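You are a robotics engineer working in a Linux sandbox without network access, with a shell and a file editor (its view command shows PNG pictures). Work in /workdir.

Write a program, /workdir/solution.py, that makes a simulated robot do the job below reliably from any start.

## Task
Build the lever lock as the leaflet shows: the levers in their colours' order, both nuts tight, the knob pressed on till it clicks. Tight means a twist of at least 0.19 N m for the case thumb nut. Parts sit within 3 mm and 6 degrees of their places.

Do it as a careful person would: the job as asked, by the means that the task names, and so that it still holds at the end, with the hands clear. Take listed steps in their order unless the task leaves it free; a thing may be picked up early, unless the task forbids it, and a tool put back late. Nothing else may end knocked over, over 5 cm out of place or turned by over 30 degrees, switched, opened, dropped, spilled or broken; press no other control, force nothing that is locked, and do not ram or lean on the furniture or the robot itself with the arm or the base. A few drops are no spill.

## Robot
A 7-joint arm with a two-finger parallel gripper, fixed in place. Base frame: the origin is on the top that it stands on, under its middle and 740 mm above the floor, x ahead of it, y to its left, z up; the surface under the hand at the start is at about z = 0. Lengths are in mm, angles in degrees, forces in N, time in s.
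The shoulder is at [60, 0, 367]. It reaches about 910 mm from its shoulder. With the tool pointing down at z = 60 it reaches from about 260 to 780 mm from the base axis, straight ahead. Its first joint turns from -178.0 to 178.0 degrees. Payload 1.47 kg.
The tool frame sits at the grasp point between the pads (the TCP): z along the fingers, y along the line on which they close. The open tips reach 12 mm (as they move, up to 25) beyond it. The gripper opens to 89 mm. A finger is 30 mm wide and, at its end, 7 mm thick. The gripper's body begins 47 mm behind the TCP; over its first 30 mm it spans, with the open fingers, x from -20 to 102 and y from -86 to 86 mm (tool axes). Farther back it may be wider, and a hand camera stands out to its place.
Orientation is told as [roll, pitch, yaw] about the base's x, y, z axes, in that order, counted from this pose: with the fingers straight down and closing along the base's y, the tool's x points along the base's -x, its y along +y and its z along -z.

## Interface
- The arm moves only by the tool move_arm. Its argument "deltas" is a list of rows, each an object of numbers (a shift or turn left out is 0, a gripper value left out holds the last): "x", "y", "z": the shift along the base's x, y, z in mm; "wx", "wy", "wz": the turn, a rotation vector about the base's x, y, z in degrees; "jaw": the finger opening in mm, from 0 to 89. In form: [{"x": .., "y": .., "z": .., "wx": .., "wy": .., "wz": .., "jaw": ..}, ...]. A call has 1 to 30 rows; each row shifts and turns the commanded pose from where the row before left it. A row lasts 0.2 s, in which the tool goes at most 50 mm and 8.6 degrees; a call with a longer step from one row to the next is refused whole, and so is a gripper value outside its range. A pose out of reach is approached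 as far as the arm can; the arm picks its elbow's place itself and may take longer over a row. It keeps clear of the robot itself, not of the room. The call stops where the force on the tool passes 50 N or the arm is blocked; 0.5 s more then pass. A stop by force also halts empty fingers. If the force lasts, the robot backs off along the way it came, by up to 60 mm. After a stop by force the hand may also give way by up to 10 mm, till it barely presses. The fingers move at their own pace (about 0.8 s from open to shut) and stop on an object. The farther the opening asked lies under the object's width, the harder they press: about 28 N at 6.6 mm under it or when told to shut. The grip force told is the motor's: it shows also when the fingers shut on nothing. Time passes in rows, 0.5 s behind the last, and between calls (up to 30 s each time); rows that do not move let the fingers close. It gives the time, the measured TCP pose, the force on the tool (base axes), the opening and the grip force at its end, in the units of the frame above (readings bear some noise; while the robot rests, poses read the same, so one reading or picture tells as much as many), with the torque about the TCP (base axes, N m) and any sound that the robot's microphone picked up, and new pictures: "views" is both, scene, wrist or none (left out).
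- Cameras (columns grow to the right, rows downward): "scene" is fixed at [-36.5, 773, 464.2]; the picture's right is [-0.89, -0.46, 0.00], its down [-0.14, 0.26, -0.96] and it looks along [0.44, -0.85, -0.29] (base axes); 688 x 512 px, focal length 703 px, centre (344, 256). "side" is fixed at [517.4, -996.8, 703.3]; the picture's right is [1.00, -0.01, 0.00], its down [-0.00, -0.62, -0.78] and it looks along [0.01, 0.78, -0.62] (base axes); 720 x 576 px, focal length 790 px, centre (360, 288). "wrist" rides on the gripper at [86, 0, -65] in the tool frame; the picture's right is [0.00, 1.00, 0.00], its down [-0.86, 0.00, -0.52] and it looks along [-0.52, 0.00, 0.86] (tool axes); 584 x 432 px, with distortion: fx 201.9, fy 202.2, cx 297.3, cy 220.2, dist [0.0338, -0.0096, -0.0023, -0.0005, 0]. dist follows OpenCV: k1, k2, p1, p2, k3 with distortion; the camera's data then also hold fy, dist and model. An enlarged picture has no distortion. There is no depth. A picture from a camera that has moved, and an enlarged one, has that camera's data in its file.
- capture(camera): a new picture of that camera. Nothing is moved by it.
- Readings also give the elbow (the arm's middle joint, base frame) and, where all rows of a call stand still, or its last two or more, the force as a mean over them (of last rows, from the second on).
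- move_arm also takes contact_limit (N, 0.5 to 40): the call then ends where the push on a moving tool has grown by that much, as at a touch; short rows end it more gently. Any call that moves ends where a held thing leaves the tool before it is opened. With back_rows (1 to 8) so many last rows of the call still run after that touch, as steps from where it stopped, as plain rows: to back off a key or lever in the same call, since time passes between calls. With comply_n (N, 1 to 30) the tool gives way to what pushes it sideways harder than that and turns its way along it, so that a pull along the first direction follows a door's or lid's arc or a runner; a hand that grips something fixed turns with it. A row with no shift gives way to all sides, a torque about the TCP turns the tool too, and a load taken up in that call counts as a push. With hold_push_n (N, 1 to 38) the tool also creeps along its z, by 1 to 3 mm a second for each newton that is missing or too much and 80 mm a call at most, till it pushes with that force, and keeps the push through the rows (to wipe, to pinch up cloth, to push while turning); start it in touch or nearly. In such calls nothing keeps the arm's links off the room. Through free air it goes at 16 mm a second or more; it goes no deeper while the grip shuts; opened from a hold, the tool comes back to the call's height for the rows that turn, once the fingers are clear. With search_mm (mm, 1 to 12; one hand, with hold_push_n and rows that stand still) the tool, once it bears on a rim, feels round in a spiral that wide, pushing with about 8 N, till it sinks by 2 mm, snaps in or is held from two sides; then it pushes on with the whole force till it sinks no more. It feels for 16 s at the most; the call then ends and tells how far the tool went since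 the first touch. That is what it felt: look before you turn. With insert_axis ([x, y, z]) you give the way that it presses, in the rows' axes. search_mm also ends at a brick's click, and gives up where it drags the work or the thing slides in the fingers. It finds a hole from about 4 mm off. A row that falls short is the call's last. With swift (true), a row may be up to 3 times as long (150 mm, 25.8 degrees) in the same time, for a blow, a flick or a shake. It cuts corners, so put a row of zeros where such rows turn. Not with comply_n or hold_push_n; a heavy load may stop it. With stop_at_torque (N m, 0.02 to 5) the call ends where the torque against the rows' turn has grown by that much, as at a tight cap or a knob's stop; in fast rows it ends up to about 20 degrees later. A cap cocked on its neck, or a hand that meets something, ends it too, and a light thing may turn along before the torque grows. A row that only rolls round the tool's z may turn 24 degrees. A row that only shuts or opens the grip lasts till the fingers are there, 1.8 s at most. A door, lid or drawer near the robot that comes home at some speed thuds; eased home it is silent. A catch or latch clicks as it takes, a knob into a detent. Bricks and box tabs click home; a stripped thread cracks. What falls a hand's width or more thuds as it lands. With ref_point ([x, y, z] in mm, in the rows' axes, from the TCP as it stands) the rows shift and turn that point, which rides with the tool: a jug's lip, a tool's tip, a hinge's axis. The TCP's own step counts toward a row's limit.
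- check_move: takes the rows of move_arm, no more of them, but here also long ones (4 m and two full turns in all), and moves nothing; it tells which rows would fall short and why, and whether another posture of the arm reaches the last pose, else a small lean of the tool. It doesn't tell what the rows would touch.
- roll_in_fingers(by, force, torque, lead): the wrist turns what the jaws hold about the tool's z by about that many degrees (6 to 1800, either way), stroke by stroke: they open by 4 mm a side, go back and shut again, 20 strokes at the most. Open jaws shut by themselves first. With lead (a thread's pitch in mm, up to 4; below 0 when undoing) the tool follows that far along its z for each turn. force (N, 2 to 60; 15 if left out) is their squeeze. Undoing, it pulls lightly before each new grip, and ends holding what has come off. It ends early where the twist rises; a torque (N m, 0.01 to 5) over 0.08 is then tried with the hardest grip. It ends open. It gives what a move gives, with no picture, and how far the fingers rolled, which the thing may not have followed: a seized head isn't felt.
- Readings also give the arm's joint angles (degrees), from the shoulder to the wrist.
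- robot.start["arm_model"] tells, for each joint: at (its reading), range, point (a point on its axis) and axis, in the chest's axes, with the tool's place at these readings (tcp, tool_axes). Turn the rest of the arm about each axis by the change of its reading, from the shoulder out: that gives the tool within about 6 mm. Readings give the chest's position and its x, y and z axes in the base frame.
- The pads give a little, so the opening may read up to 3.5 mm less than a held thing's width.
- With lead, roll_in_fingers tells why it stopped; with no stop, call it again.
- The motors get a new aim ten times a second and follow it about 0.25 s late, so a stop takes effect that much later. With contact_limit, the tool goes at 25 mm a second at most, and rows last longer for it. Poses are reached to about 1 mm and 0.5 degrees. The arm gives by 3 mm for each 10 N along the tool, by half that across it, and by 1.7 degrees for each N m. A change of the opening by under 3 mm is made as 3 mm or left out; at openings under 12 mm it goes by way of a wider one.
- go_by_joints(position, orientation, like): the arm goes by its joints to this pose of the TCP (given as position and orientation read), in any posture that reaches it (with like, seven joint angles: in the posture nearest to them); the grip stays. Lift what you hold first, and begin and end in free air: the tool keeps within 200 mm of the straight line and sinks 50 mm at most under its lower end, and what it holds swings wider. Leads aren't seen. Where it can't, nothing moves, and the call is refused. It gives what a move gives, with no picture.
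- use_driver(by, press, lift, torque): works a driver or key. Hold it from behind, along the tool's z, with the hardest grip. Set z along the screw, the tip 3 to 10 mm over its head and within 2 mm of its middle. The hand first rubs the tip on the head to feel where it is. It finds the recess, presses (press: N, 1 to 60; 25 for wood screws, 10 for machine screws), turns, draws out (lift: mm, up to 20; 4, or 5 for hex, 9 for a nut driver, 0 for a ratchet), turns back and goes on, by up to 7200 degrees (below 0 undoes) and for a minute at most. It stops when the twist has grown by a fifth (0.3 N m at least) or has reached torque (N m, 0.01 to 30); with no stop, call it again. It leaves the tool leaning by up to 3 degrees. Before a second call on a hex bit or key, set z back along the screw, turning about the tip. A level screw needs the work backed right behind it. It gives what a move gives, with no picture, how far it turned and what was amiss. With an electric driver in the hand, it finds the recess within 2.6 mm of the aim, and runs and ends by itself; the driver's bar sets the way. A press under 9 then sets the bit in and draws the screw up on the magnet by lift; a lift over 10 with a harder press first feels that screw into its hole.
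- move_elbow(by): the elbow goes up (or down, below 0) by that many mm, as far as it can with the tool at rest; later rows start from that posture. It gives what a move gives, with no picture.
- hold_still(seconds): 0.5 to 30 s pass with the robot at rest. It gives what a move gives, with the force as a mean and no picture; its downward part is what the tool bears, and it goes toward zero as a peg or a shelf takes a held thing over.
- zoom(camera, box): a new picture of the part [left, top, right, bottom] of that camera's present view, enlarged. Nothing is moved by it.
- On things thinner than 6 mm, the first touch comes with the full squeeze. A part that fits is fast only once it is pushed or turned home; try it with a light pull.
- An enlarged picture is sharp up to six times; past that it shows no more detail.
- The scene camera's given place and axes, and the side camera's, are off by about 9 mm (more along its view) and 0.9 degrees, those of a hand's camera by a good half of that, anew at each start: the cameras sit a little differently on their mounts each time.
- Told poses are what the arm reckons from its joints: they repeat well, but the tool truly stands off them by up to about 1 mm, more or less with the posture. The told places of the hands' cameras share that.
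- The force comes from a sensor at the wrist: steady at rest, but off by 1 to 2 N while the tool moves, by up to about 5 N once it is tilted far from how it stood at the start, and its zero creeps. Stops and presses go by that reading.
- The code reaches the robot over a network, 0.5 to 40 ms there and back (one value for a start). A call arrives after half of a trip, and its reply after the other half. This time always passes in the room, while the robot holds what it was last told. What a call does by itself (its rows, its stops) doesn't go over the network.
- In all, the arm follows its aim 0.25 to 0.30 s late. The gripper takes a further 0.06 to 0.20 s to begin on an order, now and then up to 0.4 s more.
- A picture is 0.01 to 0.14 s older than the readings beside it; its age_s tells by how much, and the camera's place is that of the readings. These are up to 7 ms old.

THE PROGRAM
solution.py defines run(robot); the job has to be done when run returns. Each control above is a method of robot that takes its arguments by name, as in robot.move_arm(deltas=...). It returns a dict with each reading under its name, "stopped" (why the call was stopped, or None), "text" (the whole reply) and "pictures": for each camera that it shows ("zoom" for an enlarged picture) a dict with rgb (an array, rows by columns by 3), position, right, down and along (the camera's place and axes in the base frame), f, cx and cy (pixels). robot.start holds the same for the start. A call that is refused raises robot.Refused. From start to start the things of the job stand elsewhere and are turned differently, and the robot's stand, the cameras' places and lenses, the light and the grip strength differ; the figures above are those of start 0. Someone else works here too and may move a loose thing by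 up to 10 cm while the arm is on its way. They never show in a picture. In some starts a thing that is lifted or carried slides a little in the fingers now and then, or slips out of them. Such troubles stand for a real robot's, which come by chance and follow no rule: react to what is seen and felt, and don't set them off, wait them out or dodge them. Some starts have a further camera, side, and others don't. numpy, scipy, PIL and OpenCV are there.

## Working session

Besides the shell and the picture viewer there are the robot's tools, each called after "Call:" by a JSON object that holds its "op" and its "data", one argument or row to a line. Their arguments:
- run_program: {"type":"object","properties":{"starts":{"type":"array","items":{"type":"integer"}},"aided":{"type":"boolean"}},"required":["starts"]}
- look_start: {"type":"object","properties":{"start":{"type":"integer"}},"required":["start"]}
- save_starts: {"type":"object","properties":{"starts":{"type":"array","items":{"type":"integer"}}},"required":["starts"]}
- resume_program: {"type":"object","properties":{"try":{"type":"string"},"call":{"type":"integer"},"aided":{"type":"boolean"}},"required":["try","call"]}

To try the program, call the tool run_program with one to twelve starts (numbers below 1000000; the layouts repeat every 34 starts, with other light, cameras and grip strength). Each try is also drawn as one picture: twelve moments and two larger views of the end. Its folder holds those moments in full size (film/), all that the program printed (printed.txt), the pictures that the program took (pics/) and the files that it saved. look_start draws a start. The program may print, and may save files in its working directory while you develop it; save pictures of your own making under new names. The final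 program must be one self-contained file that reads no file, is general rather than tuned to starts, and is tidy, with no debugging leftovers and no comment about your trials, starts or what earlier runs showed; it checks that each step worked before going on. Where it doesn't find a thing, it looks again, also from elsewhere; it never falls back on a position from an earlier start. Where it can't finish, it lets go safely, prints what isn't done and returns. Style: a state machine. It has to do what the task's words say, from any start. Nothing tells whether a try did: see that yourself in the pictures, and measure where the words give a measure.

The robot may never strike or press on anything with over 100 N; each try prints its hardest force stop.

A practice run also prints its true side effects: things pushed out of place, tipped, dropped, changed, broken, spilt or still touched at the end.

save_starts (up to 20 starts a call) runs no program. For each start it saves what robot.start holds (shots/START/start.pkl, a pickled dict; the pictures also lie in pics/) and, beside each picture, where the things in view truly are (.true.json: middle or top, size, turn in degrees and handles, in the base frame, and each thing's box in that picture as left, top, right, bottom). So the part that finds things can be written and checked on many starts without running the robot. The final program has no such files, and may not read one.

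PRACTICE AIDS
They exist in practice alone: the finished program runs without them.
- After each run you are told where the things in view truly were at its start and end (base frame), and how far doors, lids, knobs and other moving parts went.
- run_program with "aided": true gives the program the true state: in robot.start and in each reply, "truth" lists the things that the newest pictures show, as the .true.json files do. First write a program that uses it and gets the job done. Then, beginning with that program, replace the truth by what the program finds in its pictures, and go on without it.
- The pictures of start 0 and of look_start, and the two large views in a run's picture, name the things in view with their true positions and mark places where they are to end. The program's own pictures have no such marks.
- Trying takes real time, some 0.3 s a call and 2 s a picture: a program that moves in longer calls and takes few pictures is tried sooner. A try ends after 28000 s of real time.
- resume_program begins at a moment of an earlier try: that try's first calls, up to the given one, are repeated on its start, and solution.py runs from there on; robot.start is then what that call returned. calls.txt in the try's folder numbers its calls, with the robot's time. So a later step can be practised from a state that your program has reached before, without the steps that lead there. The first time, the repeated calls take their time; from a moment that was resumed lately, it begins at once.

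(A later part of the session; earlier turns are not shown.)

```bash
cd /workdir
dev/S 021 | cut -c1-210; for s in 2 8 13; do echo; grep -E 'CHECK' -A1 runs/021_start$s/log.txt | head -4 | cut -c1-260; done; grep -E 'plan|== (approach|carry) yellow' runs/021_start13/log.txt | head -8 | cut -c1-150
```

```text
021_start10 real 744 keep:eSepi first :ep!444 Sep!497 Sep!556 PTep!579 PTep!602 PTep!625 PT
021_start13 real 252 yellow:ep!138 P!139 P!140 P!141 P!142 P!143 P!144 P!145 P!146 P!147 P!148 P!149 P!150 P!151 P!152 P!153 P!154 P!155 P!156 P!157 P!158 
021_start14 real 531 follow:ep!260 Sepi curtai:Se!391 e!401 e!411 e!421 e!431 e!441 e!451 
021_start2 real 1471 red:e!114 epi green:eSepi follow:epiiiiiii curtai:epii key:epiiiiii
021_start22 real 317 dead:epiiiii yellow:ep!211 P!212 P!213 P!214 P!215 P!216 P!217 P!218 P!219 P!220 P!221 P!222 P!223 P!224 P!225 P!226 P!227 P!228 P!229 P!230 P!231 
021_start28 real 655 dead:epiiiiiiiiiiiii follow:ep!332 SSSSSSS
021_start6 real 483 dead:eeSepi red:eSepi follow:e!332 e!341 e!351 e!360 e!370 e!379 e!389 e!398 
021_start8 real 681 dead:epiiiiiiiiiiiii follow:e!396 e!456 e!507 e!558 e!609 e!660 e!711 e!762 


    #296 CHECK would fall short: row 7, 8, 9 (row 7: joint 6, 7 at its end (1 is at the shoulder); short by 13.0 mm and 27.0 degrees; another posture of the arm reaches the last pose)
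    #297 t358 move_e n0 d[0.0 0.0 0.0] by=250 -> [-274.6 -86.1 126.4] F[0.2 0.1 -0.2] M[-0.01 0.03 0.02] w88.7 j[-47 16 31 146 172 -36 -116]  out of reach, approached as far as the arm can:row 1
    #298 CHECK would fall short: row 7, 8, 9 (row 7: joint 6, 7 at its end (1 is at the shoulder); short by 13.0 mm and 27.0 degrees; another posture of the arm reaches the last pose)
    #299 CHECK would fall short: row 7, 8 (row 7: joint 6, 7 at its end (1 is at the shoulder); short by 8.0 mm and 13.0 degrees; another posture of the arm reaches the last pose)

  plan seat cost 3.0 w26/37 tip [65.1 0.0 1.7] pick r272 roll -55 lean 0,0  end r488 roll 17 lean 0,0 tilt 0
  plan seat cost 2.7 w28/39 tip [48.0 0.0 -3.0] pick r267 roll 57 lean 0,0  end r426 roll 20 lean 0,0 tilt 0
== approach yellow lever call 129 real 202
  plan seat cost 3.1 w28/36 tip [48.0 0.0 -4.3] pick r184 roll 36 lean 5,8  end r430 roll 20 lean 3,9 tilt 0
== carry yellow lever call 138 real 215
== carry yellow lever call 139 real 217
== carry yellow lever call 140 real 218
== carry yellow lever call 141 real 220
```

```bash
cd /workdir && wc -l src/*.py && ls runs | tail -20 && nproc
```

```text
  149 src/a_head.py
  264 src/b_solids.py
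  209 src/c_models.py
  142 src/d_vision.py
  207 src/e_arm.py
   56 src/f_world.py
  225 src/g_find.py
  161 src/h_plan.py
  164 src/i_work.py
  389 src/j_job.py
 1966 total
012_start0
012_start1
012_start7
012_start9
013_start6
014_start1
015_start1
016_start7
017_start7
018_start7
019_start7
020_start7
021_start10
021_start13
021_start14
021_start2
021_start22
021_start28
021_start6
021_start8
2
```

```bash
cd /workdir && cat src/a_head.py src/e_arm.py
```

```text
"""Builds the lever lock.

The cameras are calibrated on the lock case, the parts are found by fitting solid models to the edges in
the pictures, and a state machine carries each part to its seat: look, plan, pick, check the hold, insert,
check the seat. Lengths are in mm, angles in degrees, poses are 4 x 4 matrices in the base frame.
"""
from collections import Counter, namedtuple
from dataclasses import dataclass, field
from functools import cached_property, lru_cache
from itertools import islice

import cv2
import numpy as np
from scipy.optimize import least_squares, linear_sum_assignment
from scipy.spatial import ConvexHull
from scipy.spatial.transform import Rotation

# ---------------------------------------------------------------------------------------------- geometry

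EX, EY, EZ = np.eye(3)


def norm(v):
    return np.linalg.norm(v, axis=-1)


def unit(v):
    v = np.asarray(v, float)
    return v / np.maximum(norm(v), 1e-9)[..., None]


def rigid(rotation=np.eye(3), place=(0, 0, 0)):
    pose = np.eye(4)
    pose[:3, :3], pose[:3, 3] = rotation, place
    return pose


def shift(x=0.0, y=0.0, z=0.0):
    return rigid(place=(x, y, z))


def turn(x=0.0, y=0.0, z=0.0):
    """The turn by a rotation vector."""
    return rigid(cv2.Rodrigues(np.radians([x, y, z]))[0])


def rotation_vector(pose):
    return np.degrees(Rotation.from_matrix(pose[:3, :3]).as_rotvec())


def inverse(pose):
    return rigid(pose[:3, :3].T, -pose[:3, :3].T @ pose[:3, 3])


def apply(pose, points):
    return np.asarray(points, float) @ pose[:3, :3].T + pose[:3, 3]


def undo(pose, points):
    return (np.asarray(points, float) - pose[:3, 3]) @ pose[:3, :3]


def nudged(pose, step, pivot=None):
    """The pose after a step (shift, rotation vector) about a pivot, by default its own origin."""
    pivot = pose[:3, 3] if pivot is None else pivot
    return shift(*(pivot + step[:3])) @ turn(*step[3:]) @ shift(*-pivot) @ pose


def step_between(a, b, point=(0, 0, 0)):
    """The shift of a body's point and the rotation vector that lead from pose a to pose b."""
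    return np.r_[apply(b, point) - apply(a, point), rotation_vector(b @ inverse(a))]


def angle_between(a, b):
    return np.degrees(np.arccos(np.clip(np.sum(unit(a) * unit(b), axis=-1), -1, 1)))


def aligning(a, b):
    """The least turn that takes direction a to direction b."""
    return turn(*unit(np.cross(a, b)) * angle_between(a, b))


def heading(v):
    return np.degrees(np.arctan2(v[1], v[0]))


def wrapped(angle):
    return (angle + 180) % 360 - 180


def lattice(*axes):
    return np.stack(np.meshgrid(*axes, indexing="ij"), -1).reshape(-1, len(axes))


def span(low, high, step):
    return np.linspace(low, high, int(np.ceil((high - low) / step - 1e-6)) + 1)


def arc(x, y, radius, start=0, end=360):
    angles = np.radians(span(start, end, 10 if end > start else -10))[:36]
    return list(zip(x + radius * np.cos(angles), y + radius * np.sin(angles)))


def rectangle(x0, x1, y0, y1, radius=0):
    if not radius:
        return [(x0, y0), (x1, y0), (x1, y1), (x0, y1)]
    corners = rectangle(x0 + radius, x1 - radius, y0 + radius, y1 - radius)
    return [p for (x, y), a in zip(corners, (180, 270, 0, 90)) for p in arc(x, y, radius, a, a + 90)]


class Boxes:
    """A set of oriented boxes, each given by a pose and its limits (x0, x1, y0, y1, z0, z1)."""

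    def __init__(self, items):
        self.items = list(items)
        limits = np.array([lim for _, lim in self.items], float).reshape(-1, 3, 2)
        self.half = np.abs(limits[..., 1] - limits[..., 0]) / 2
        self.poses = np.array([pose @ shift(*mid) for (pose, _), mid in zip(self.items, limits.mean(2))])

    def __add__(self, other):
        return Boxes(self.items + other.items)

    def moved(self, by):
        return Boxes((by @ pose, limits) for pose, limits in self.items)

    def local(self, points):
        return (points[None] - self.poses[:, None, :3, 3]) @ self.poses[:, :3, :3]

    def gaps(self, points):
        """Each box's distance from the nearest of the points; below zero where one lies inside."""
        if not len(points):
            return np.full(len(self.half), 99.0)
        out = np.abs(self.local(points)) - self.half[:, None]
        return (norm(np.maximum(out, 0)) + np.minimum(out.max(2), 0)).min(1)

    def hide(self, points, eye):
        near, far = slab(self.local(points), self.local(eye[None]), self.half[:, None])
        return (far > near).any(0)

    def corners(self):
        return [apply(pose, lattice(*((-h, h) for h in half))) for pose, half in zip(self.poses, self.half)]


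def slab(start, end, half):
    """The share of the way from start to end at which it enters and leaves a box around the origin."""
    way = end - start
    way = np.where(np.abs(way) < 1e-9, 1e-9, way)
    a, b = (-half - start) / way, (half - start) / way
    return np.maximum(np.minimum(a, b).max(-1), 0), np.minimum(np.maximum(a, b).min(-1), 1)


# ----------------------------------------------------------------------------------------------- the arm

SHOULDER = np.array([60.0, 0.0, 367.0])
DOWN = turn(y=180)
CAMERA = rigid(np.array([[0, 1, 0], [-0.8562, 0, -0.5167], [-0.5167, 0, 0.8562]]).T, (86, 0, -65))
WIDE_OPEN = 89
PAD = 15.5          # half the width of a finger's pad
ROW_KEYS = ("x", "y", "z", "wx", "wy", "wz")


def tip_reach(opening):
    """How far the finger tips stand beyond the TCP."""
    return np.sqrt(55 ** 2 - (opening / 2 - 9) ** 2) - 29.7


def finger_boxes(opening):
    tip, gap = tip_reach(opening), opening / 2
    links = ((PAD, 7, 0, 41), (8, 13.5, 8, 41), (14, 16, 38, 55), (6, min(45, 86 - gap), 55, 100))
    return [(-x, x, side * gap, side * (gap + y), tip - low, tip - high)
            for x, y, low, high in links for side in (1, -1)]


def hand_boxes(opening):
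    body = [(-37, 37, -52, 52, -150, -45), (72, 106, -13, 13, -92, -55), (35, 90, -10, 10, -130, -80),
            (-55, -33, -25, 25, -118, -82), (-45, 45, -45, 45, -330, -150)]
    return Boxes((np.eye(4), limits) for limits in finger_boxes(opening) + body)


@lru_cache(None)
def hand_points(opening):
    """Points on the hand, dense at the finger ends; the rest is taken a little larger than it is."""
    boxes = hand_boxes(opening)
    points = []
    for number, (pose, half) in enumerate(zip(boxes.poses, boxes.half)):
        step, spare = (2.0, 0) if number < 4 else (7, 1) if number < 8 else (16, 5)
        grid = lattice(*(span(-h, h, step) for h in half + spare))
        points.append(apply(pose, grid[(np.abs(grid) > half + spare - 1e-6).any(1)]))
    points = np.vstack(points)
    sparse = (points[:, 2] > tip_reach(opening) - 12) | (np.arange(len(points)) % 3 == 0) | (points[:, 2] < -20)
    return np.float32(points[sparse])


def polar(pose):
    """A tool pose as the arm sees it: azimuth, radius, height, roll of the last joint, and lean."""
    azimuth = heading(pose[:3, 3] - SHOULDER)
    seen = turn(z=-azimuth) @ pose
    lean = aligning(-EZ, seen[:3, 2])
    roll = -heading((inverse(lean) @ seen)[:3, 0])
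    return np.r_[azimuth, norm((pose[:3, 3] - SHOULDER)[:2]), pose[2, 3], roll, rotation_vector(lean)[:2]]


def from_polar(azimuth, radius, height, roll, lean_x=0.0, lean_y=0.0):
    return (shift(SHOULDER[0]) @ turn(z=azimuth) @ shift(radius, 0, height) @ turn(lean_x, lean_y)
            @ turn(z=180 - roll) @ DOWN)


class Chain:
    """The arm's joints, solved for many tool poses at once with the elbow up."""

    def __init__(self, start):
        model, chest = start["arm_model"], np.array(start["chest position"])
        self.at, self.points, self.axes = np.array(model["at"]), model["point"] + chest, unit(model["axis"])
        self.low, self.high = np.transpose(model["range"]) + [[4, 4, 4, 39, 10, 6, 20], [-4, -4, -4, -3, -10, -6, -20]]
        self.tool = rigid(Rotation.from_matrix(np.transpose(model["tool_axes"])).as_matrix(), model["tcp"] + chest)
        self.kit = None

    def forward(self, joints):
        """The tool's poses, how they change with each joint, and where the joints are."""
        pose, points, axes = np.tile(np.eye(4), (len(joints), 1, 1)), [], []
        for angle, point, axis in zip(np.radians(joints - self.at).T, self.points, self.axes):
            points.append(pose[:, :3, :3] @ point + pose[:, :3, 3])
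            axes.append(pose[:, :3, :3] @ axis)
            link = np.tile(np.eye(4), (len(joints), 1, 1))
            link[:, :3, :3] = Rotation.from_rotvec(angle[:, None] * axis).as_matrix()
            link[:, :3, 3] = point - link[:, :3, :3] @ point
            pose = pose @ link
        pose, points, axes = pose @ self.tool, np.stack(points, 1), np.stack(axes, 1)
        return pose, np.concatenate([np.cross(axes, pose[:, None, :3, 3] - points), 200 * axes], 2), points

    def solve(self, poses):
        """Joint angles for each pose, and whether they reach it."""
        poses = np.asarray(poses)
        azimuth = heading((poses[:, :3, 3] - SHOULDER).T)
        joints = np.tile([0.0, 15, 0, 80, 0, 65, 0], (len(poses), 1))
        joints[:, 0], joints[:, 6] = azimuth, wrapped(azimuth - heading((poses[:, :3, 0] - poses[:, :3, 2] * (
            poses[:, 2:3, 0] / np.minimum(poses[:, 2:3, 2] - 1, -0.1))).T))
        for _ in range(24):
            now, slopes, places = self.forward(joints)
            twist = Rotation.from_matrix(poses[:, :3, :3] @ now[:, :3, :3].transpose(0, 2, 1)).as_rotvec()
            error = np.c_[poses[:, :3, 3] - now[:, :3, 3], 200 * twist]
            slopes[:, 2] = 0
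            step = np.linalg.solve(slopes @ slopes.transpose(0, 2, 1) + 150 * np.eye(7), slopes @ error[..., None])
            step = np.degrees(step[..., 0])
            joints = np.clip(joints + step * 25 / np.maximum(np.abs(step).max(1, keepdims=True), 25),
                             self.low, self.high)
        return joints, (norm(error) < 1.5) & self.under_shelf(places)

    def under_shelf(self, places):
        """Whether the forearm and the wrist keep off the shelf."""
        if self.kit is None:
            return True
        limb = undo(self.kit, np.vstack([np.linspace(places[:, 3], places[:, 5], 8), places[None, :, 6]]))
        return (norm(np.maximum((SHELF_FRONT, SHELF_BOTTOM) - limb[..., 1:], 0)) > 85).all(0)


class Arm:
    """Moves the tool, works the fingers and takes pictures with the hand's camera."""

    def __init__(self, robot):
        self.robot, self.reading, self.chain = robot, robot.start, Chain(robot.start)
        self.lens = robot.start["pictures"]["wrist"]
        self.mount = np.eye(4)      # how far the camera truly sits off its told place
        self.aim = self.tool        # the commanded pose, from which the rows count
        self.clicked = False        # whether a click has been heard

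    @property
    def tool(self):
        lean = Rotation.from_euler("xyz", self.reading["orientation"], degrees=True).as_matrix()
        return rigid(lean, self.reading["position"]) @ DOWN

    @property
    def opening(self):
        return self.reading["width"]

    @property
    def force(self):
        return np.array(self.reading["ft_force"])

    @property
    def twist(self):
        """The torque against a turn to the right, as seen from above."""
        return self.reading["wrist_torque"][2]

    def order(self, rows, **options):
        self.reading = self.robot.move_arm(deltas=rows, **options)
        self.clicked |= any(sound in str(self.reading.get("heard")) for sound in ("snap", "click"))

    def rows(self, poses, stride, swing=8.0):
        rows, last = [], self.aim
        for pose in poses:
            step = step_between(last, pose)
            count = max(1, int(np.ceil(max(norm(step[:3]) / stride, norm(step[3:]) / swing))))
            rows += [step / count] * count
            last = pose
        return rows

    def can_follow(self, poses):
        """Asks the robot whether it could lead the tool through these poses from its present posture."""
        rows = [dict(zip(ROW_KEYS, map(float, row))) for row in self.rows(poses, 999, 999)]
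        return "every row is in reach" in self.robot.check_move(deltas=rows)["text"]

    def move(self, *poses, stride=48.0, swing=8.0, jaw=None, rest=1, **options):
        """Leads the tool through the poses; tells whether it got there without a stop."""
        rows = self.rows(poses, stride, swing) + [np.zeros(6)] * rest
        for first in range(0, len(rows), 30):
            deltas = [dict(zip(ROW_KEYS, map(float, row))) for row in rows[first:first + 30]]
            if jaw is not None:
                deltas[0]["jaw"] = float(np.clip(jaw, 0, WIDE_OPEN))
            self.order(deltas, **options)
            for row in rows[first:first + 30]:
                self.aim = nudged(self.aim, row)
            if self.reading["stopped"] or norm(step_between(self.aim, self.tool)) > 5:
                self.aim = self.tool
                return False
        miss = step_between(self.aim, self.tool)
        if rest and "hold_push_n" not in options:
            self.aim = nudged(self.aim, miss * np.clip(norm(miss[:3]) - 0.3, 0.15, 0.7))
        return True

    def roll(self, angle, swing=23.0, **options):
        """Turns the tool to the right about its own axis."""
        legs = np.linspace(0, angle, 2 + int(abs(angle) / 100))[1:]
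        return self.move(*(self.aim @ turn(z=leg) for leg in legs), swing=swing, **options)

    def settle(self, pose):
        """Goes to a pose nearby, as exactly as the motors' steps allow."""
        for _ in range(3):
            self.move(pose, stride=3, swing=2)
            if norm((pose - self.tool)[:2, 3]) < 0.35:
                return

    def grip(self, opening):
        self.order([{"jaw": float(np.clip(opening, 0, WIDE_OPEN))}])

    def raise_elbow(self):
        """Brings the arm into the posture that the plans assume, with the tool at rest."""
        if abs(self.reading["joint angles"][2]) > 12:
            self.reading = self.robot.move_elbow(by=250)

    def zoom(self, points, margin=8.0):
        """An enlarged view of these points, with a margin in mm around them."""
        seen = undo(self.tool @ CAMERA @ self.mount, np.atleast_2d(points))
        depth = np.maximum(seen[:, 2:], 20)
        flat = np.vstack([(seen[:, :2] + side) / depth for side in (-margin, margin)])
        square = np.minimum(np.square(norm(flat)), 2.5)[:, None]
        bend = 1 + self.lens["dist"][0] * square + self.lens["dist"][1] * square ** 2
        size = np.array(self.lens["rgb"].shape[1::-1])
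        pixels = np.clip(flat * bend * self.lens["f"] + (self.lens["cx"], self.lens["cy"]), 0, size)
        half = size * max((np.ptp(pixels, axis=0) / size).max(), 1 / 6) / 2
        middle = np.clip((pixels.min(0) + pixels.max(0)) / 2, half, size - half)
        box = [int(round(v)) for v in np.r_[middle - half, middle + half]]
        picture = self.robot.zoom(camera="wrist", box=box)["pictures"]["zoom"]
        told = camera_pose(picture)
        told[:3, 3] = (told[:3, 3] + apply(self.tool, CAMERA[:3, 3])) / 2
        return View(picture, told @ self.mount, Boxes((self.tool, box) for box in finger_boxes(self.opening)))
```

```bash
cd /workdir && cat src/h_plan.py src/i_work.py src/f_world.py
```

```text
# ------------------------------------------------------------------------------------------ planning holds

Grips = namedtuple("Grips", "poses costs width")    # tool poses in a part's frame that share one orientation
Plan = namedtuple("Plan", "cost grip width opening target seating")
PICK_SPARE, RELEASE_SPARE = 5, 2    # the least by which the fingers stand wider than the part
STEEPEST = 68                       # the most that the tool may lean


@lru_cache(None)
def grips_of(kind):
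    """All the ways to hold a part, each with a cost that grows as the hold gets less sure."""
    families = []
    for handle in kind.handles:
        face = lattice(span(*handle.across, 1.5), span(*handle.up, 1))
        balance = undo(handle.frames[0], kind.shape.balance)[::2]
        places = lattice(span(handle.across[0] - 12, handle.across[1] + 12, 3),
                         handle.depths or np.arange(handle.up[1] - 2.3, handle.up[0] - 24, -2.0))
        for tilt in range(-180, 180, 10):
            axes = turn(y=-tilt) @ DOWN
            side, along = axes[:3:2, 0], axes[:3:2, 2]
            tips = places + (0, PAD * abs(along[0]))
            deep, off = (tips[:, None] - face) @ along, (face - tips[:, None]) @ side
            patch = (deep > 1.5) & (deep < 28) & (np.abs(off) < PAD - 2.5)
            share = patch / np.maximum(patch.sum(1, keepdims=True), 1)
            middle = share @ face
            spread = np.sum(share * norm(face - middle[:, None]), 1)
            costs = ((2 + kind.mass * norm(middle - balance) / 700) / (spread + 2) + np.abs(np.sum(share * off, 1)) / 25
                     + 4 / np.clip((deep * patch).max(1), 1, 14))
            kept = np.flatnonzero(patch.any(1))
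            kept = kept[np.argsort(costs[kept])]
            poses = np.tile(axes, (len(kept), 1, 1))
            poses[:, :3:2, 3] = tips[kept] - along * tip_reach(handle.width)
            families += [Grips(frame @ poses @ hand, costs[kept], handle.width)
                         for frame in handle.frames for hand in spins(180) if len(kept)]
    return families


def fits_between_fingers(shape, grips, width):
    """For each grip, whether nothing of the part but its handle is in the hand's way."""
    skin = shape.skin[::max(1, len(shape.skin) // 900)]
    local = np.abs((skin - grips[:, None, :3, 3]) @ grips[:, :3, :3] + (0, 0, 99))
    x, y, behind = local[..., 0], local[..., 1], tip_reach(width) + 99 - local[..., 2]
    finger = (x < PAD + 1) & (y > width / 2 + 0.6) & (y < width / 2 + 20) & (behind > -0.5)
    return ~(finger | ((behind > 50) & (x < 60))).any(1)


class Planner:
    """Finds a grip that serves both where a part lies and where it is to go."""

    def __init__(self, chain, kit, others, part):
        self.chain, self.kit, self.others, self.part = chain, kit, others, part
        self.shape, self.refused = part.kind.shape, []
        self.around = Terrain(kit, others, part.body.middle)
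        families = [f for f in grips_of(part.kind) if (part.pose @ f.poses[0])[2, 2] < -np.cos(np.radians(STEEPEST))]
        costs = self.strain([part.pose @ f.poses[0] for f in families])
        self.families = [(cost, f) for cost, f in zip(costs, families) if np.isfinite(cost)]
        self.picks = {}

    def strain(self, poses):
        """How awkward each tool pose is for the arm; without end where it is out of reach."""
        poses = np.reshape(poses, (-1, 4, 4))
        if not len(poses):
            return np.zeros(0)
        joints, reached = self.chain.solve(poses)
        lean = angle_between(poses[:, :3, 2], -EZ)
        cost = lean / 90 + (lean / 50) ** 2 + 0.4 * (joints[:, 6] / 150) ** 4 + 0.4 * (np.abs(joints[:, 5]) < 10)
        return np.where(reached & (lean < STEEPEST), cost + 0.3 * (joints[:, 3] < 42), np.inf)

    def pickable(self, family):
        """The grips of a family for which there is room where the part lies, their costs and openings."""
        if id(family) not in self.picks:
            hand = hand_points(round(family.width + PICK_SPARE))
            kept = np.flatnonzero(self.around.room(self.part.pose @ family.poses, hand[::9]) >= 0)
            kept = kept[fits_between_fingers(self.shape, family.poses[kept], family.width)][:220]
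            room = self.around.room(self.part.pose @ family.poses[kept], hand)
            kept, room = kept[room >= 0.5], room[room >= 0.5]
            self.picks[id(family)] = (family.poses[kept], family.costs[kept] + 0.8 / room,
                                      family.width + PICK_SPARE + np.minimum(room, 6))
        return self.picks[id(family)]

    def choose(self, options, terrain, drop, spare, seating):
        """The best plan among options of (cost so far, family of grips, the part's pose at the end)."""
        best = None
        for cost, family, target in sorted(options, key=lambda option: option[0] + option[1].costs[0]):
            if not cost + family.costs[0] < (best.cost - 0.15 if best else 99):
                break
            grips, costs, openings = self.pickable(family)
            if seating and self.part.kind is NUT:
                costs = costs + 99 * (np.abs(grips[:, :2, 2:]).max((1, 2)) > 0.01)
            hand = hand_points(round(family.width + spare))
            lifts = np.maximum(terrain.lifts(target @ grips, hand) + 0.4, 0)[:, 1:]
            fall = np.where(lifts <= drop, 0.5 / ROOMS[2:] + lifts / max(drop, 4), 99).min(1)
            totals = cost + costs + fall
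            for index in np.argsort(totals)[:3]:
                ends = np.array([self.part.pose, target]) @ grips[index]
                fresh = not any(np.allclose(ends[0][:3, :3], pose[:3, :3], atol=0.1) for pose in self.refused)
                if totals[index] < (best.cost if best else 99) and fresh and np.isfinite(self.strain(ends)).all():
                    best = Plan(totals[index], grips[index], family.width, openings[index], target, seating)
        return best

    def to_seat(self):
        kind, seat = self.part.kind, self.kit @ self.part.seat
        options = [(cost + 0.3 * (number > 0 and not kind.proud), family, seat @ twin)
                   for cost, family in self.families for number, twin in enumerate(kind.twins)
                   if (twin @ family.poses[0])[2, 2] < (-0.999 if kind is NUT else -0.37)]
        strains = self.strain([target @ family.poses[0] for _, family, target in options])
        options = [(cost + 1.5 * strain, *rest) for (cost, *rest), strain in zip(options, strains)]
        return self.choose(options, Terrain(self.kit, self.others, seat[:3, 3]), kind.drop, RELEASE_SPARE, True)

    def better_ups(self):
        """Directions that may point up as the part is let go so that it comes to lie more upright, with costs."""
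        now, ups = self.part.pose[2, :3], []
        goals = np.unique(np.round([twin[:3, 2] for twin in self.part.kind.twins]), axis=0)
        upset = angle_between(goals, now).min()
        for goal in goals:
            ups.append((0.0, goal))
            sides = Lathe.spokes(1) if angle_between(goal, now) > 150 else [unit(now * (1, 1, 0))]
            for side in sides if upset > 20 else ():
                way = [goal * np.cos(a) + side * np.sin(a) for a in np.radians(np.arange(6, 150, 6))]
                rests = [self.shape.settled(up) for up in way]
                for up, rest, beyond in zip(way, rests, rests[1:]):
                    left = angle_between(goals, rest).min()
                    if left < upset - 30 and angle_between(rest, beyond) < 20:
                        ups.append((left / 15 + angle_between(up, rest) / 12, up))
        return ups

    def free_spot(self):
        """A place at a handy reach, flat and clear far enough around."""
        terrain = Terrain(self.kit, self.others, self.kit[:3, 3], 500, 2.0)
        uneven = cv2.morphologyEx(terrain.heights, cv2.MORPH_GRADIENT, np.ones((3, 3))) > 1
        tall = terrain.heights > MAT_TOP + 2
        spots = apply(self.kit, lattice(span(-280, 300, 10), span(-260, 110, 10), (0,)))
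        flat, clear = (2 * cv2.distanceTransform(np.uint8(~mask), cv2.DIST_L2, 3)[terrain.cells(spots)]
                       for mask in (uneven, tall))
        spots[:, 2] = terrain.heights[terrain.cells(spots)]
        costs = (np.abs(norm((spots - SHOULDER)[:, :2]) - 540) / 60 + norm(spots - self.part.body.middle) / 300
                 + (spots[:, 2] < 5) * 0.5 + np.maximum(self.shape.radius + 60 - clear, 0) / 15
                 + 99 * ((flat < self.shape.radius + 14) | (spots[:, 2] > MAT_TOP + 2)))
        return spots[costs.argmin()]

    def to_table(self):
        """A plan that sets the part down more upright or handier than it lies now."""
        spot, options = self.free_spot(), []
        rests = []
        for cost, up in self.better_ups():
            pose = aligning(up + 1e-6 * EY, EZ) @ shift(*-self.shape.middle)
            rests.append((cost, shift(z=-apply(pose, self.shape.hull)[:, 2].min()) @ pose))
        for cost, family in self.families:
            body = np.vstack(hand_boxes(family.width + 6).corners()[6:])
            fitting = [(more + (angle_between(pose[:3, :3] @ family.poses[0][:3, 2], -EZ) / 45) ** 2, pose)
                       for more, pose in rests if apply(pose @ family.poses[0], body)[:, 2].min() > -4]
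            for more, pose in sorted(fitting, key=lambda pair: pair[0])[:3]:
                options.append((cost + more, family, pose))
        options = [option for option in sorted(options, key=lambda option: option[0] + option[1].costs[0])[:400]
                   if len(self.pickable(option[1])[0])][:60]
        options = [(cost, family, shift(*spot) @ spin @ pose) for cost, family, pose in options for spin in spins(30)]
        strains = self.strain([target @ family.poses[0] for _, family, target in options])
        options = [(cost + 0.5 * strain, *rest) for (cost, *rest), strain in zip(options, strains)]
        return self.choose(options, Terrain(self.kit, self.others, spot), 0.0, 6, False)


# ---------------------------------------------------------------------------------- moving and looking about

HEADROOM = 58       # nothing that may have been moved unseen stands higher than this


class Failure(Exception):
    """A step did not work."""


def raised(pose, height):
    return shift(z=height) @ pose


def withdrawn(tool, distance):
    """A tool pose drawn back the steepest way that keeps the pads in their planes."""
    return shift(*distance * unit(EZ - tool[2, 1] * tool[:3, 1])) @ tool


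class Worker:
    """Travels and looks, clear of everything that is known to stand around."""

    def __init__(self, robot):
        self.arm = Arm(robot)
        self.kit = None
        self.parts = parts_list()
        self.part = None            # the part in work
        self.held = None            # its pose in the tool's frame while the fingers hold it
        self.held_width = 0.0

    def bodies(self, without=None):
        fixed = [] if self.kit is None else [Body(CASE, self.kit), Body(HOLDERS, self.kit)]
        return fixed + [part.body for part in self.parts if part is not without and part.pose is not None]

    def overall(self):
        terrain = Terrain(self.kit, self.bodies(None if self.held is None else self.part), 400 * EX, 900, 2.0)
        terrain.heights[1:-1, 1:-1] = np.maximum(terrain.heights[1:-1, 1:-1], HEADROOM - 10)
        return terrain

    def outline(self, opening=None):
        """Points on the hand and on what it holds, in the tool's frame."""
        points = hand_points(round(max(self.arm.opening, opening or 0)))
        return points if self.held is None else np.vstack([points, apply(self.held, self.part.kind.shape.skin)])

    @staticmethod
    def route(start, goal, terrain, points):
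        """Poses that lead up from start, round the shoulder at a safe height, and down to the goal."""
        a, b = polar(start), polar(goal)
        count = 2 + int(max(norm(goal[:3, 3] - start[:3, 3]) / 12, norm((b - a)[3:]) / 5))
        way = np.linspace(a, b, count)
        rise = terrain.lifts([from_polar(*at) for at in way], points)[:, -1] + 10
        way[:, 2] = np.maximum(way[:, 2], np.max((way[:, 2] + rise)[rise > 0], initial=0))
        return [from_polar(*at) for at in way[np.linspace(0, count - 1, min(2 + count // 6, 9)).astype(int)]] + [goal]

    def travel(self, goal, then=(), jaw=None):
        """Goes to a pose in free air if the arm can, and can then go on through further poses."""
        arm, terrain, points = self.arm, self.overall(), self.outline(jaw)
        path = self.route(arm.aim, goal, terrain, points)
        if not arm.chain.solve(path)[1].all():
            return False
        if not arm.can_follow(path + list(then)):
            arm.raise_elbow()
            if not arm.can_follow(path + list(then)):
                return False
        if not arm.move(*path, jaw=jaw, rest=2, stride=48 if self.held is None else 30):
            self.check_grip()
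            raise Failure("the arm was stopped on its way")
        return True

    def viewpoints(self, point, distance):
        """Tool poses that the arm can take to look at a point, and their lines of sight."""
        poses, sights = [], []
        for roll, lean, slant in lattice(range(-135, 136, 45), (-16, 0, 18, 36), np.radians((10, 26))):
            axes = from_polar(heading(point - SHOULDER), 0, 0, roll, 0, -lean)[:3, :3]
            sights.append(axes @ (-np.sin(slant), 0, np.cos(slant)))
            poses.append(rigid(axes, point - distance * sights[-1] - axes @ CAMERA[:3, 3]))
        poses, sights = np.array(poses), np.array(sights)
        good = self.arm.chain.solve(poses)[1] & (self.overall().room(poses, hand_points(WIDE_OPEN), 10) >= 10)
        return poses[good], sights[good]

    def face(self, point, distances, preference):
        """Goes to the viewpoint that the preference, a cost of its polar pose and line of sight, likes best."""
        options, roll = [], polar(self.arm.aim)[3]
        for distance in distances:
            options += [(preference(polar(pose), sight) + abs(polar(pose)[3] - roll) / 20 + distance / 4, pose, sight)
                        for pose, sight in zip(*self.viewpoints(point, distance))]
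        for _, pose, sight in sorted(options, key=lambda option: option[0])[:6]:
            if self.travel(pose, jaw=WIDE_OPEN):
                return sight
        return None

    def overview(self, point, tile=100):
        """Four views that together show the table around a point from above."""
        if self.face(point, (330, 290), lambda at, sight: angle_between(sight, -EZ) + (380 - at[2]) / 3) is None:
            return []
        across, along = unit(self.arm.tool[:3, 1] * (1, 1, 0)), unit(np.cross(self.arm.tool[:3, 1], EZ))
        return [self.arm.zoom(point + 1.35 * tile * a * across + tile * b * along, 1.1 * tile)
                for a, b in lattice((-1, 1), (-1, 1))]

    def close_ups(self, body, count, margin):
        """Close views of a body from several sides."""
        views, sights = [], []

        def preference(at, sight):
            apart = min([angle_between(sight, other) for other in sights] + [45])
            return max(angle_between(sight, -EZ), 25) - 2 * apart

        for _ in range(count):
            sight = self.face(body.middle, (165, 200, 250), preference)
            if sight is not None:
                sights.append(sight)
                views.append(self.arm.zoom(body.hull, margin))
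        return views

    def examine(self, kind, pose, others):
        """Looks closely at the place where a part is thought to be; tells its best fit there and the views."""
        body = Body(kind.shape, pose)
        views = self.close_ups(body, 2, 16)
        if not views:
            return Fit(pose, 0.0, 0.0), views
        place = undo(self.kit, body.middle)
        relief = Relief([[view] for view in views], place[:2] - 22, place[:2] + 22, self.kit)
        level = max(body.hull[:, 2].min() - self.kit[2, 3], 0)
        guesses = [pose] + [found for up in kind.rests for found in relief.search(kind.shape, (up,), (level,), 1)]
        fit = best_fit(kind, guesses, views, others, self.kit, 0.2)
        return fit._replace(pose=kind.nearest(fit.pose, pose)), views

    def grope(self, goal, limit=3.0, stride=1.5):
        """A slow move that ends at a touch; tells whether it got to the goal."""
        arrived = self.arm.move(goal, stride=stride, swing=2, contact_limit=limit)
        self.check_grip()
        return arrived

    def check_grip(self):
        if self.held is not None and not self.holding():
            raise Failure(f"the {self.part.name} slipped out of the fingers")

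    def holding(self):
        return self.arm.opening > self.held_width - 4.5

    def check_hold(self):
        """Finds how the part sits in the fingers by now."""
        arm, shape = self.arm, self.part.kind.shape
        guess = Body(shape, arm.tool @ self.held)
        view = arm.zoom(guess.hull, 8)
        fit = fit_in_hand(guess, view, self.bodies(self.part), arm.tool)
        self.held = inverse(arm.tool) @ fit.pose
        return fit

    def check_kit(self, point):
        """The kit's pose as it shows from where the hand is now. If it has been pushed, what is built goes along."""
        view, case = self.arm.zoom(point, 50), Body(CASE, self.kit)
        others = self.bodies(self.part)[2:]
        others.append(self.part.body if self.held is None else Body(self.part.kind.shape, self.arm.tool @ self.held))
        fit = refine(case, [view], others, (0.5, 0.5, 0.25, 0.03, 0.03, 0.08), reach=1.4, most=4000)
        pushed = refine(case, [view], others, (4, 4, 0.25, 0.03, 0.03, 1.5), reach=6, most=4000)
        if pushed.score > max(fit.score + 0.08, 0.3):
            for part in self.parts:
                if part.done:
                    part.pose = pushed.pose @ inverse(self.kit) @ part.pose
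            self.kit = pushed.pose
            return self.kit
        return fit.pose if fit.score > 0.25 else self.kit


# --------------------------------------------------------------------------------------------- obstacles

ROOMS = np.array([-1, 0, 0.5, 1, 2, 3.5, 6, 10])     # the steps in which room to the side is told


def ground(kit, x, y, inset=0):
    """The height of the table, the mat or the leaflet at these places."""
    u, v = (row[0] * x + row[1] * y + row[3] for row in np.float32(inverse(kit)[:2]))
    mat = (u > MAT[0] + inset) & (u < MAT[1] - inset) & (v > MAT[2] + inset) & (v < MAT[3] - inset)
    leaflet = (v - LEAFLET_FOOT - 3 * inset) / np.float32(np.tan(np.radians(LEAFLET_LEAN)))
    return np.maximum(leaflet, np.float32(kit[2, 3]) + mat * np.float32(MAT_TOP))


class Terrain:
    """A height map of all that stands around a place."""

    def __init__(self, kit, bodies, centre, reach=250, cell=0.5):
        self.low, self.cell, self.size = np.float32(centre[:2]) - reach, cell, int(2 * reach / cell)
        x, y = np.ix_(*(low + (np.arange(self.size, dtype=np.float32) + 0.5) * cell for low in self.low))
        heights = np.zeros((self.size, self.size), np.float32)
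        for body in bodies:
            if norm(body.middle[:2] - centre[:2]) < 1.5 * reach + body.shape.radius:
                points = apply(body.pose, body.shape.fine_skin if cell < 1.5 else body.shape.skin)
                np.maximum.at(heights, self.cells(points), np.float32(points[:, 2]))
        heights = cv2.morphologyEx(heights, cv2.MORPH_CLOSE, np.ones((3, 3)))
        heights[(x < 136) & (y > -132) & (y < 235)] = 103
        heights[np.hypot(x - SHOULDER[0], y) < 72] = 600
        if kit is not None:
            heights = np.maximum(heights, ground(kit, x, y))
        heights[[0, -1]] = heights[:, [0, -1]] = 0
        self.heights = heights

    @cached_property
    def widened(self):
        heights = np.int16(np.minimum(self.heights, 3000) * 10)
        discs = (cv2.getStructuringElement(cv2.MORPH_ELLIPSE, (2 * round(room / self.cell) + 1,) * 2)
                 for room in ROOMS[1:])
        maps = np.stack([cv2.dilate(heights, disc) for disc in discs], -1)
        maps[[0, -1]] = maps[:, [0, -1]] = 0
        return maps

    def cells(self, points):
        cells = np.clip(((points[..., :2] - self.low) / self.cell).astype(np.int32), 0, self.size - 1)
        return cells[..., 0], cells[..., 1]

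    def lifts(self, poses, points):
        """How far the points must rise at each pose to be clear, for each step of room to the side."""
        poses = np.float32(poses)
        placed = np.float32(points) @ poses[:, :3, :3].transpose(0, 2, 1) + poses[:, None, :3, 3]
        return (self.widened[self.cells(placed)] - np.int16(placed[..., 2:] * 10)).max(1) / 10

    def room(self, poses, points, above=0.3):
        """How much room to the side the points have at each pose; below zero where they would touch."""
        return ROOMS[(self.lifts(poses, points) <= -above).sum(1)]
```

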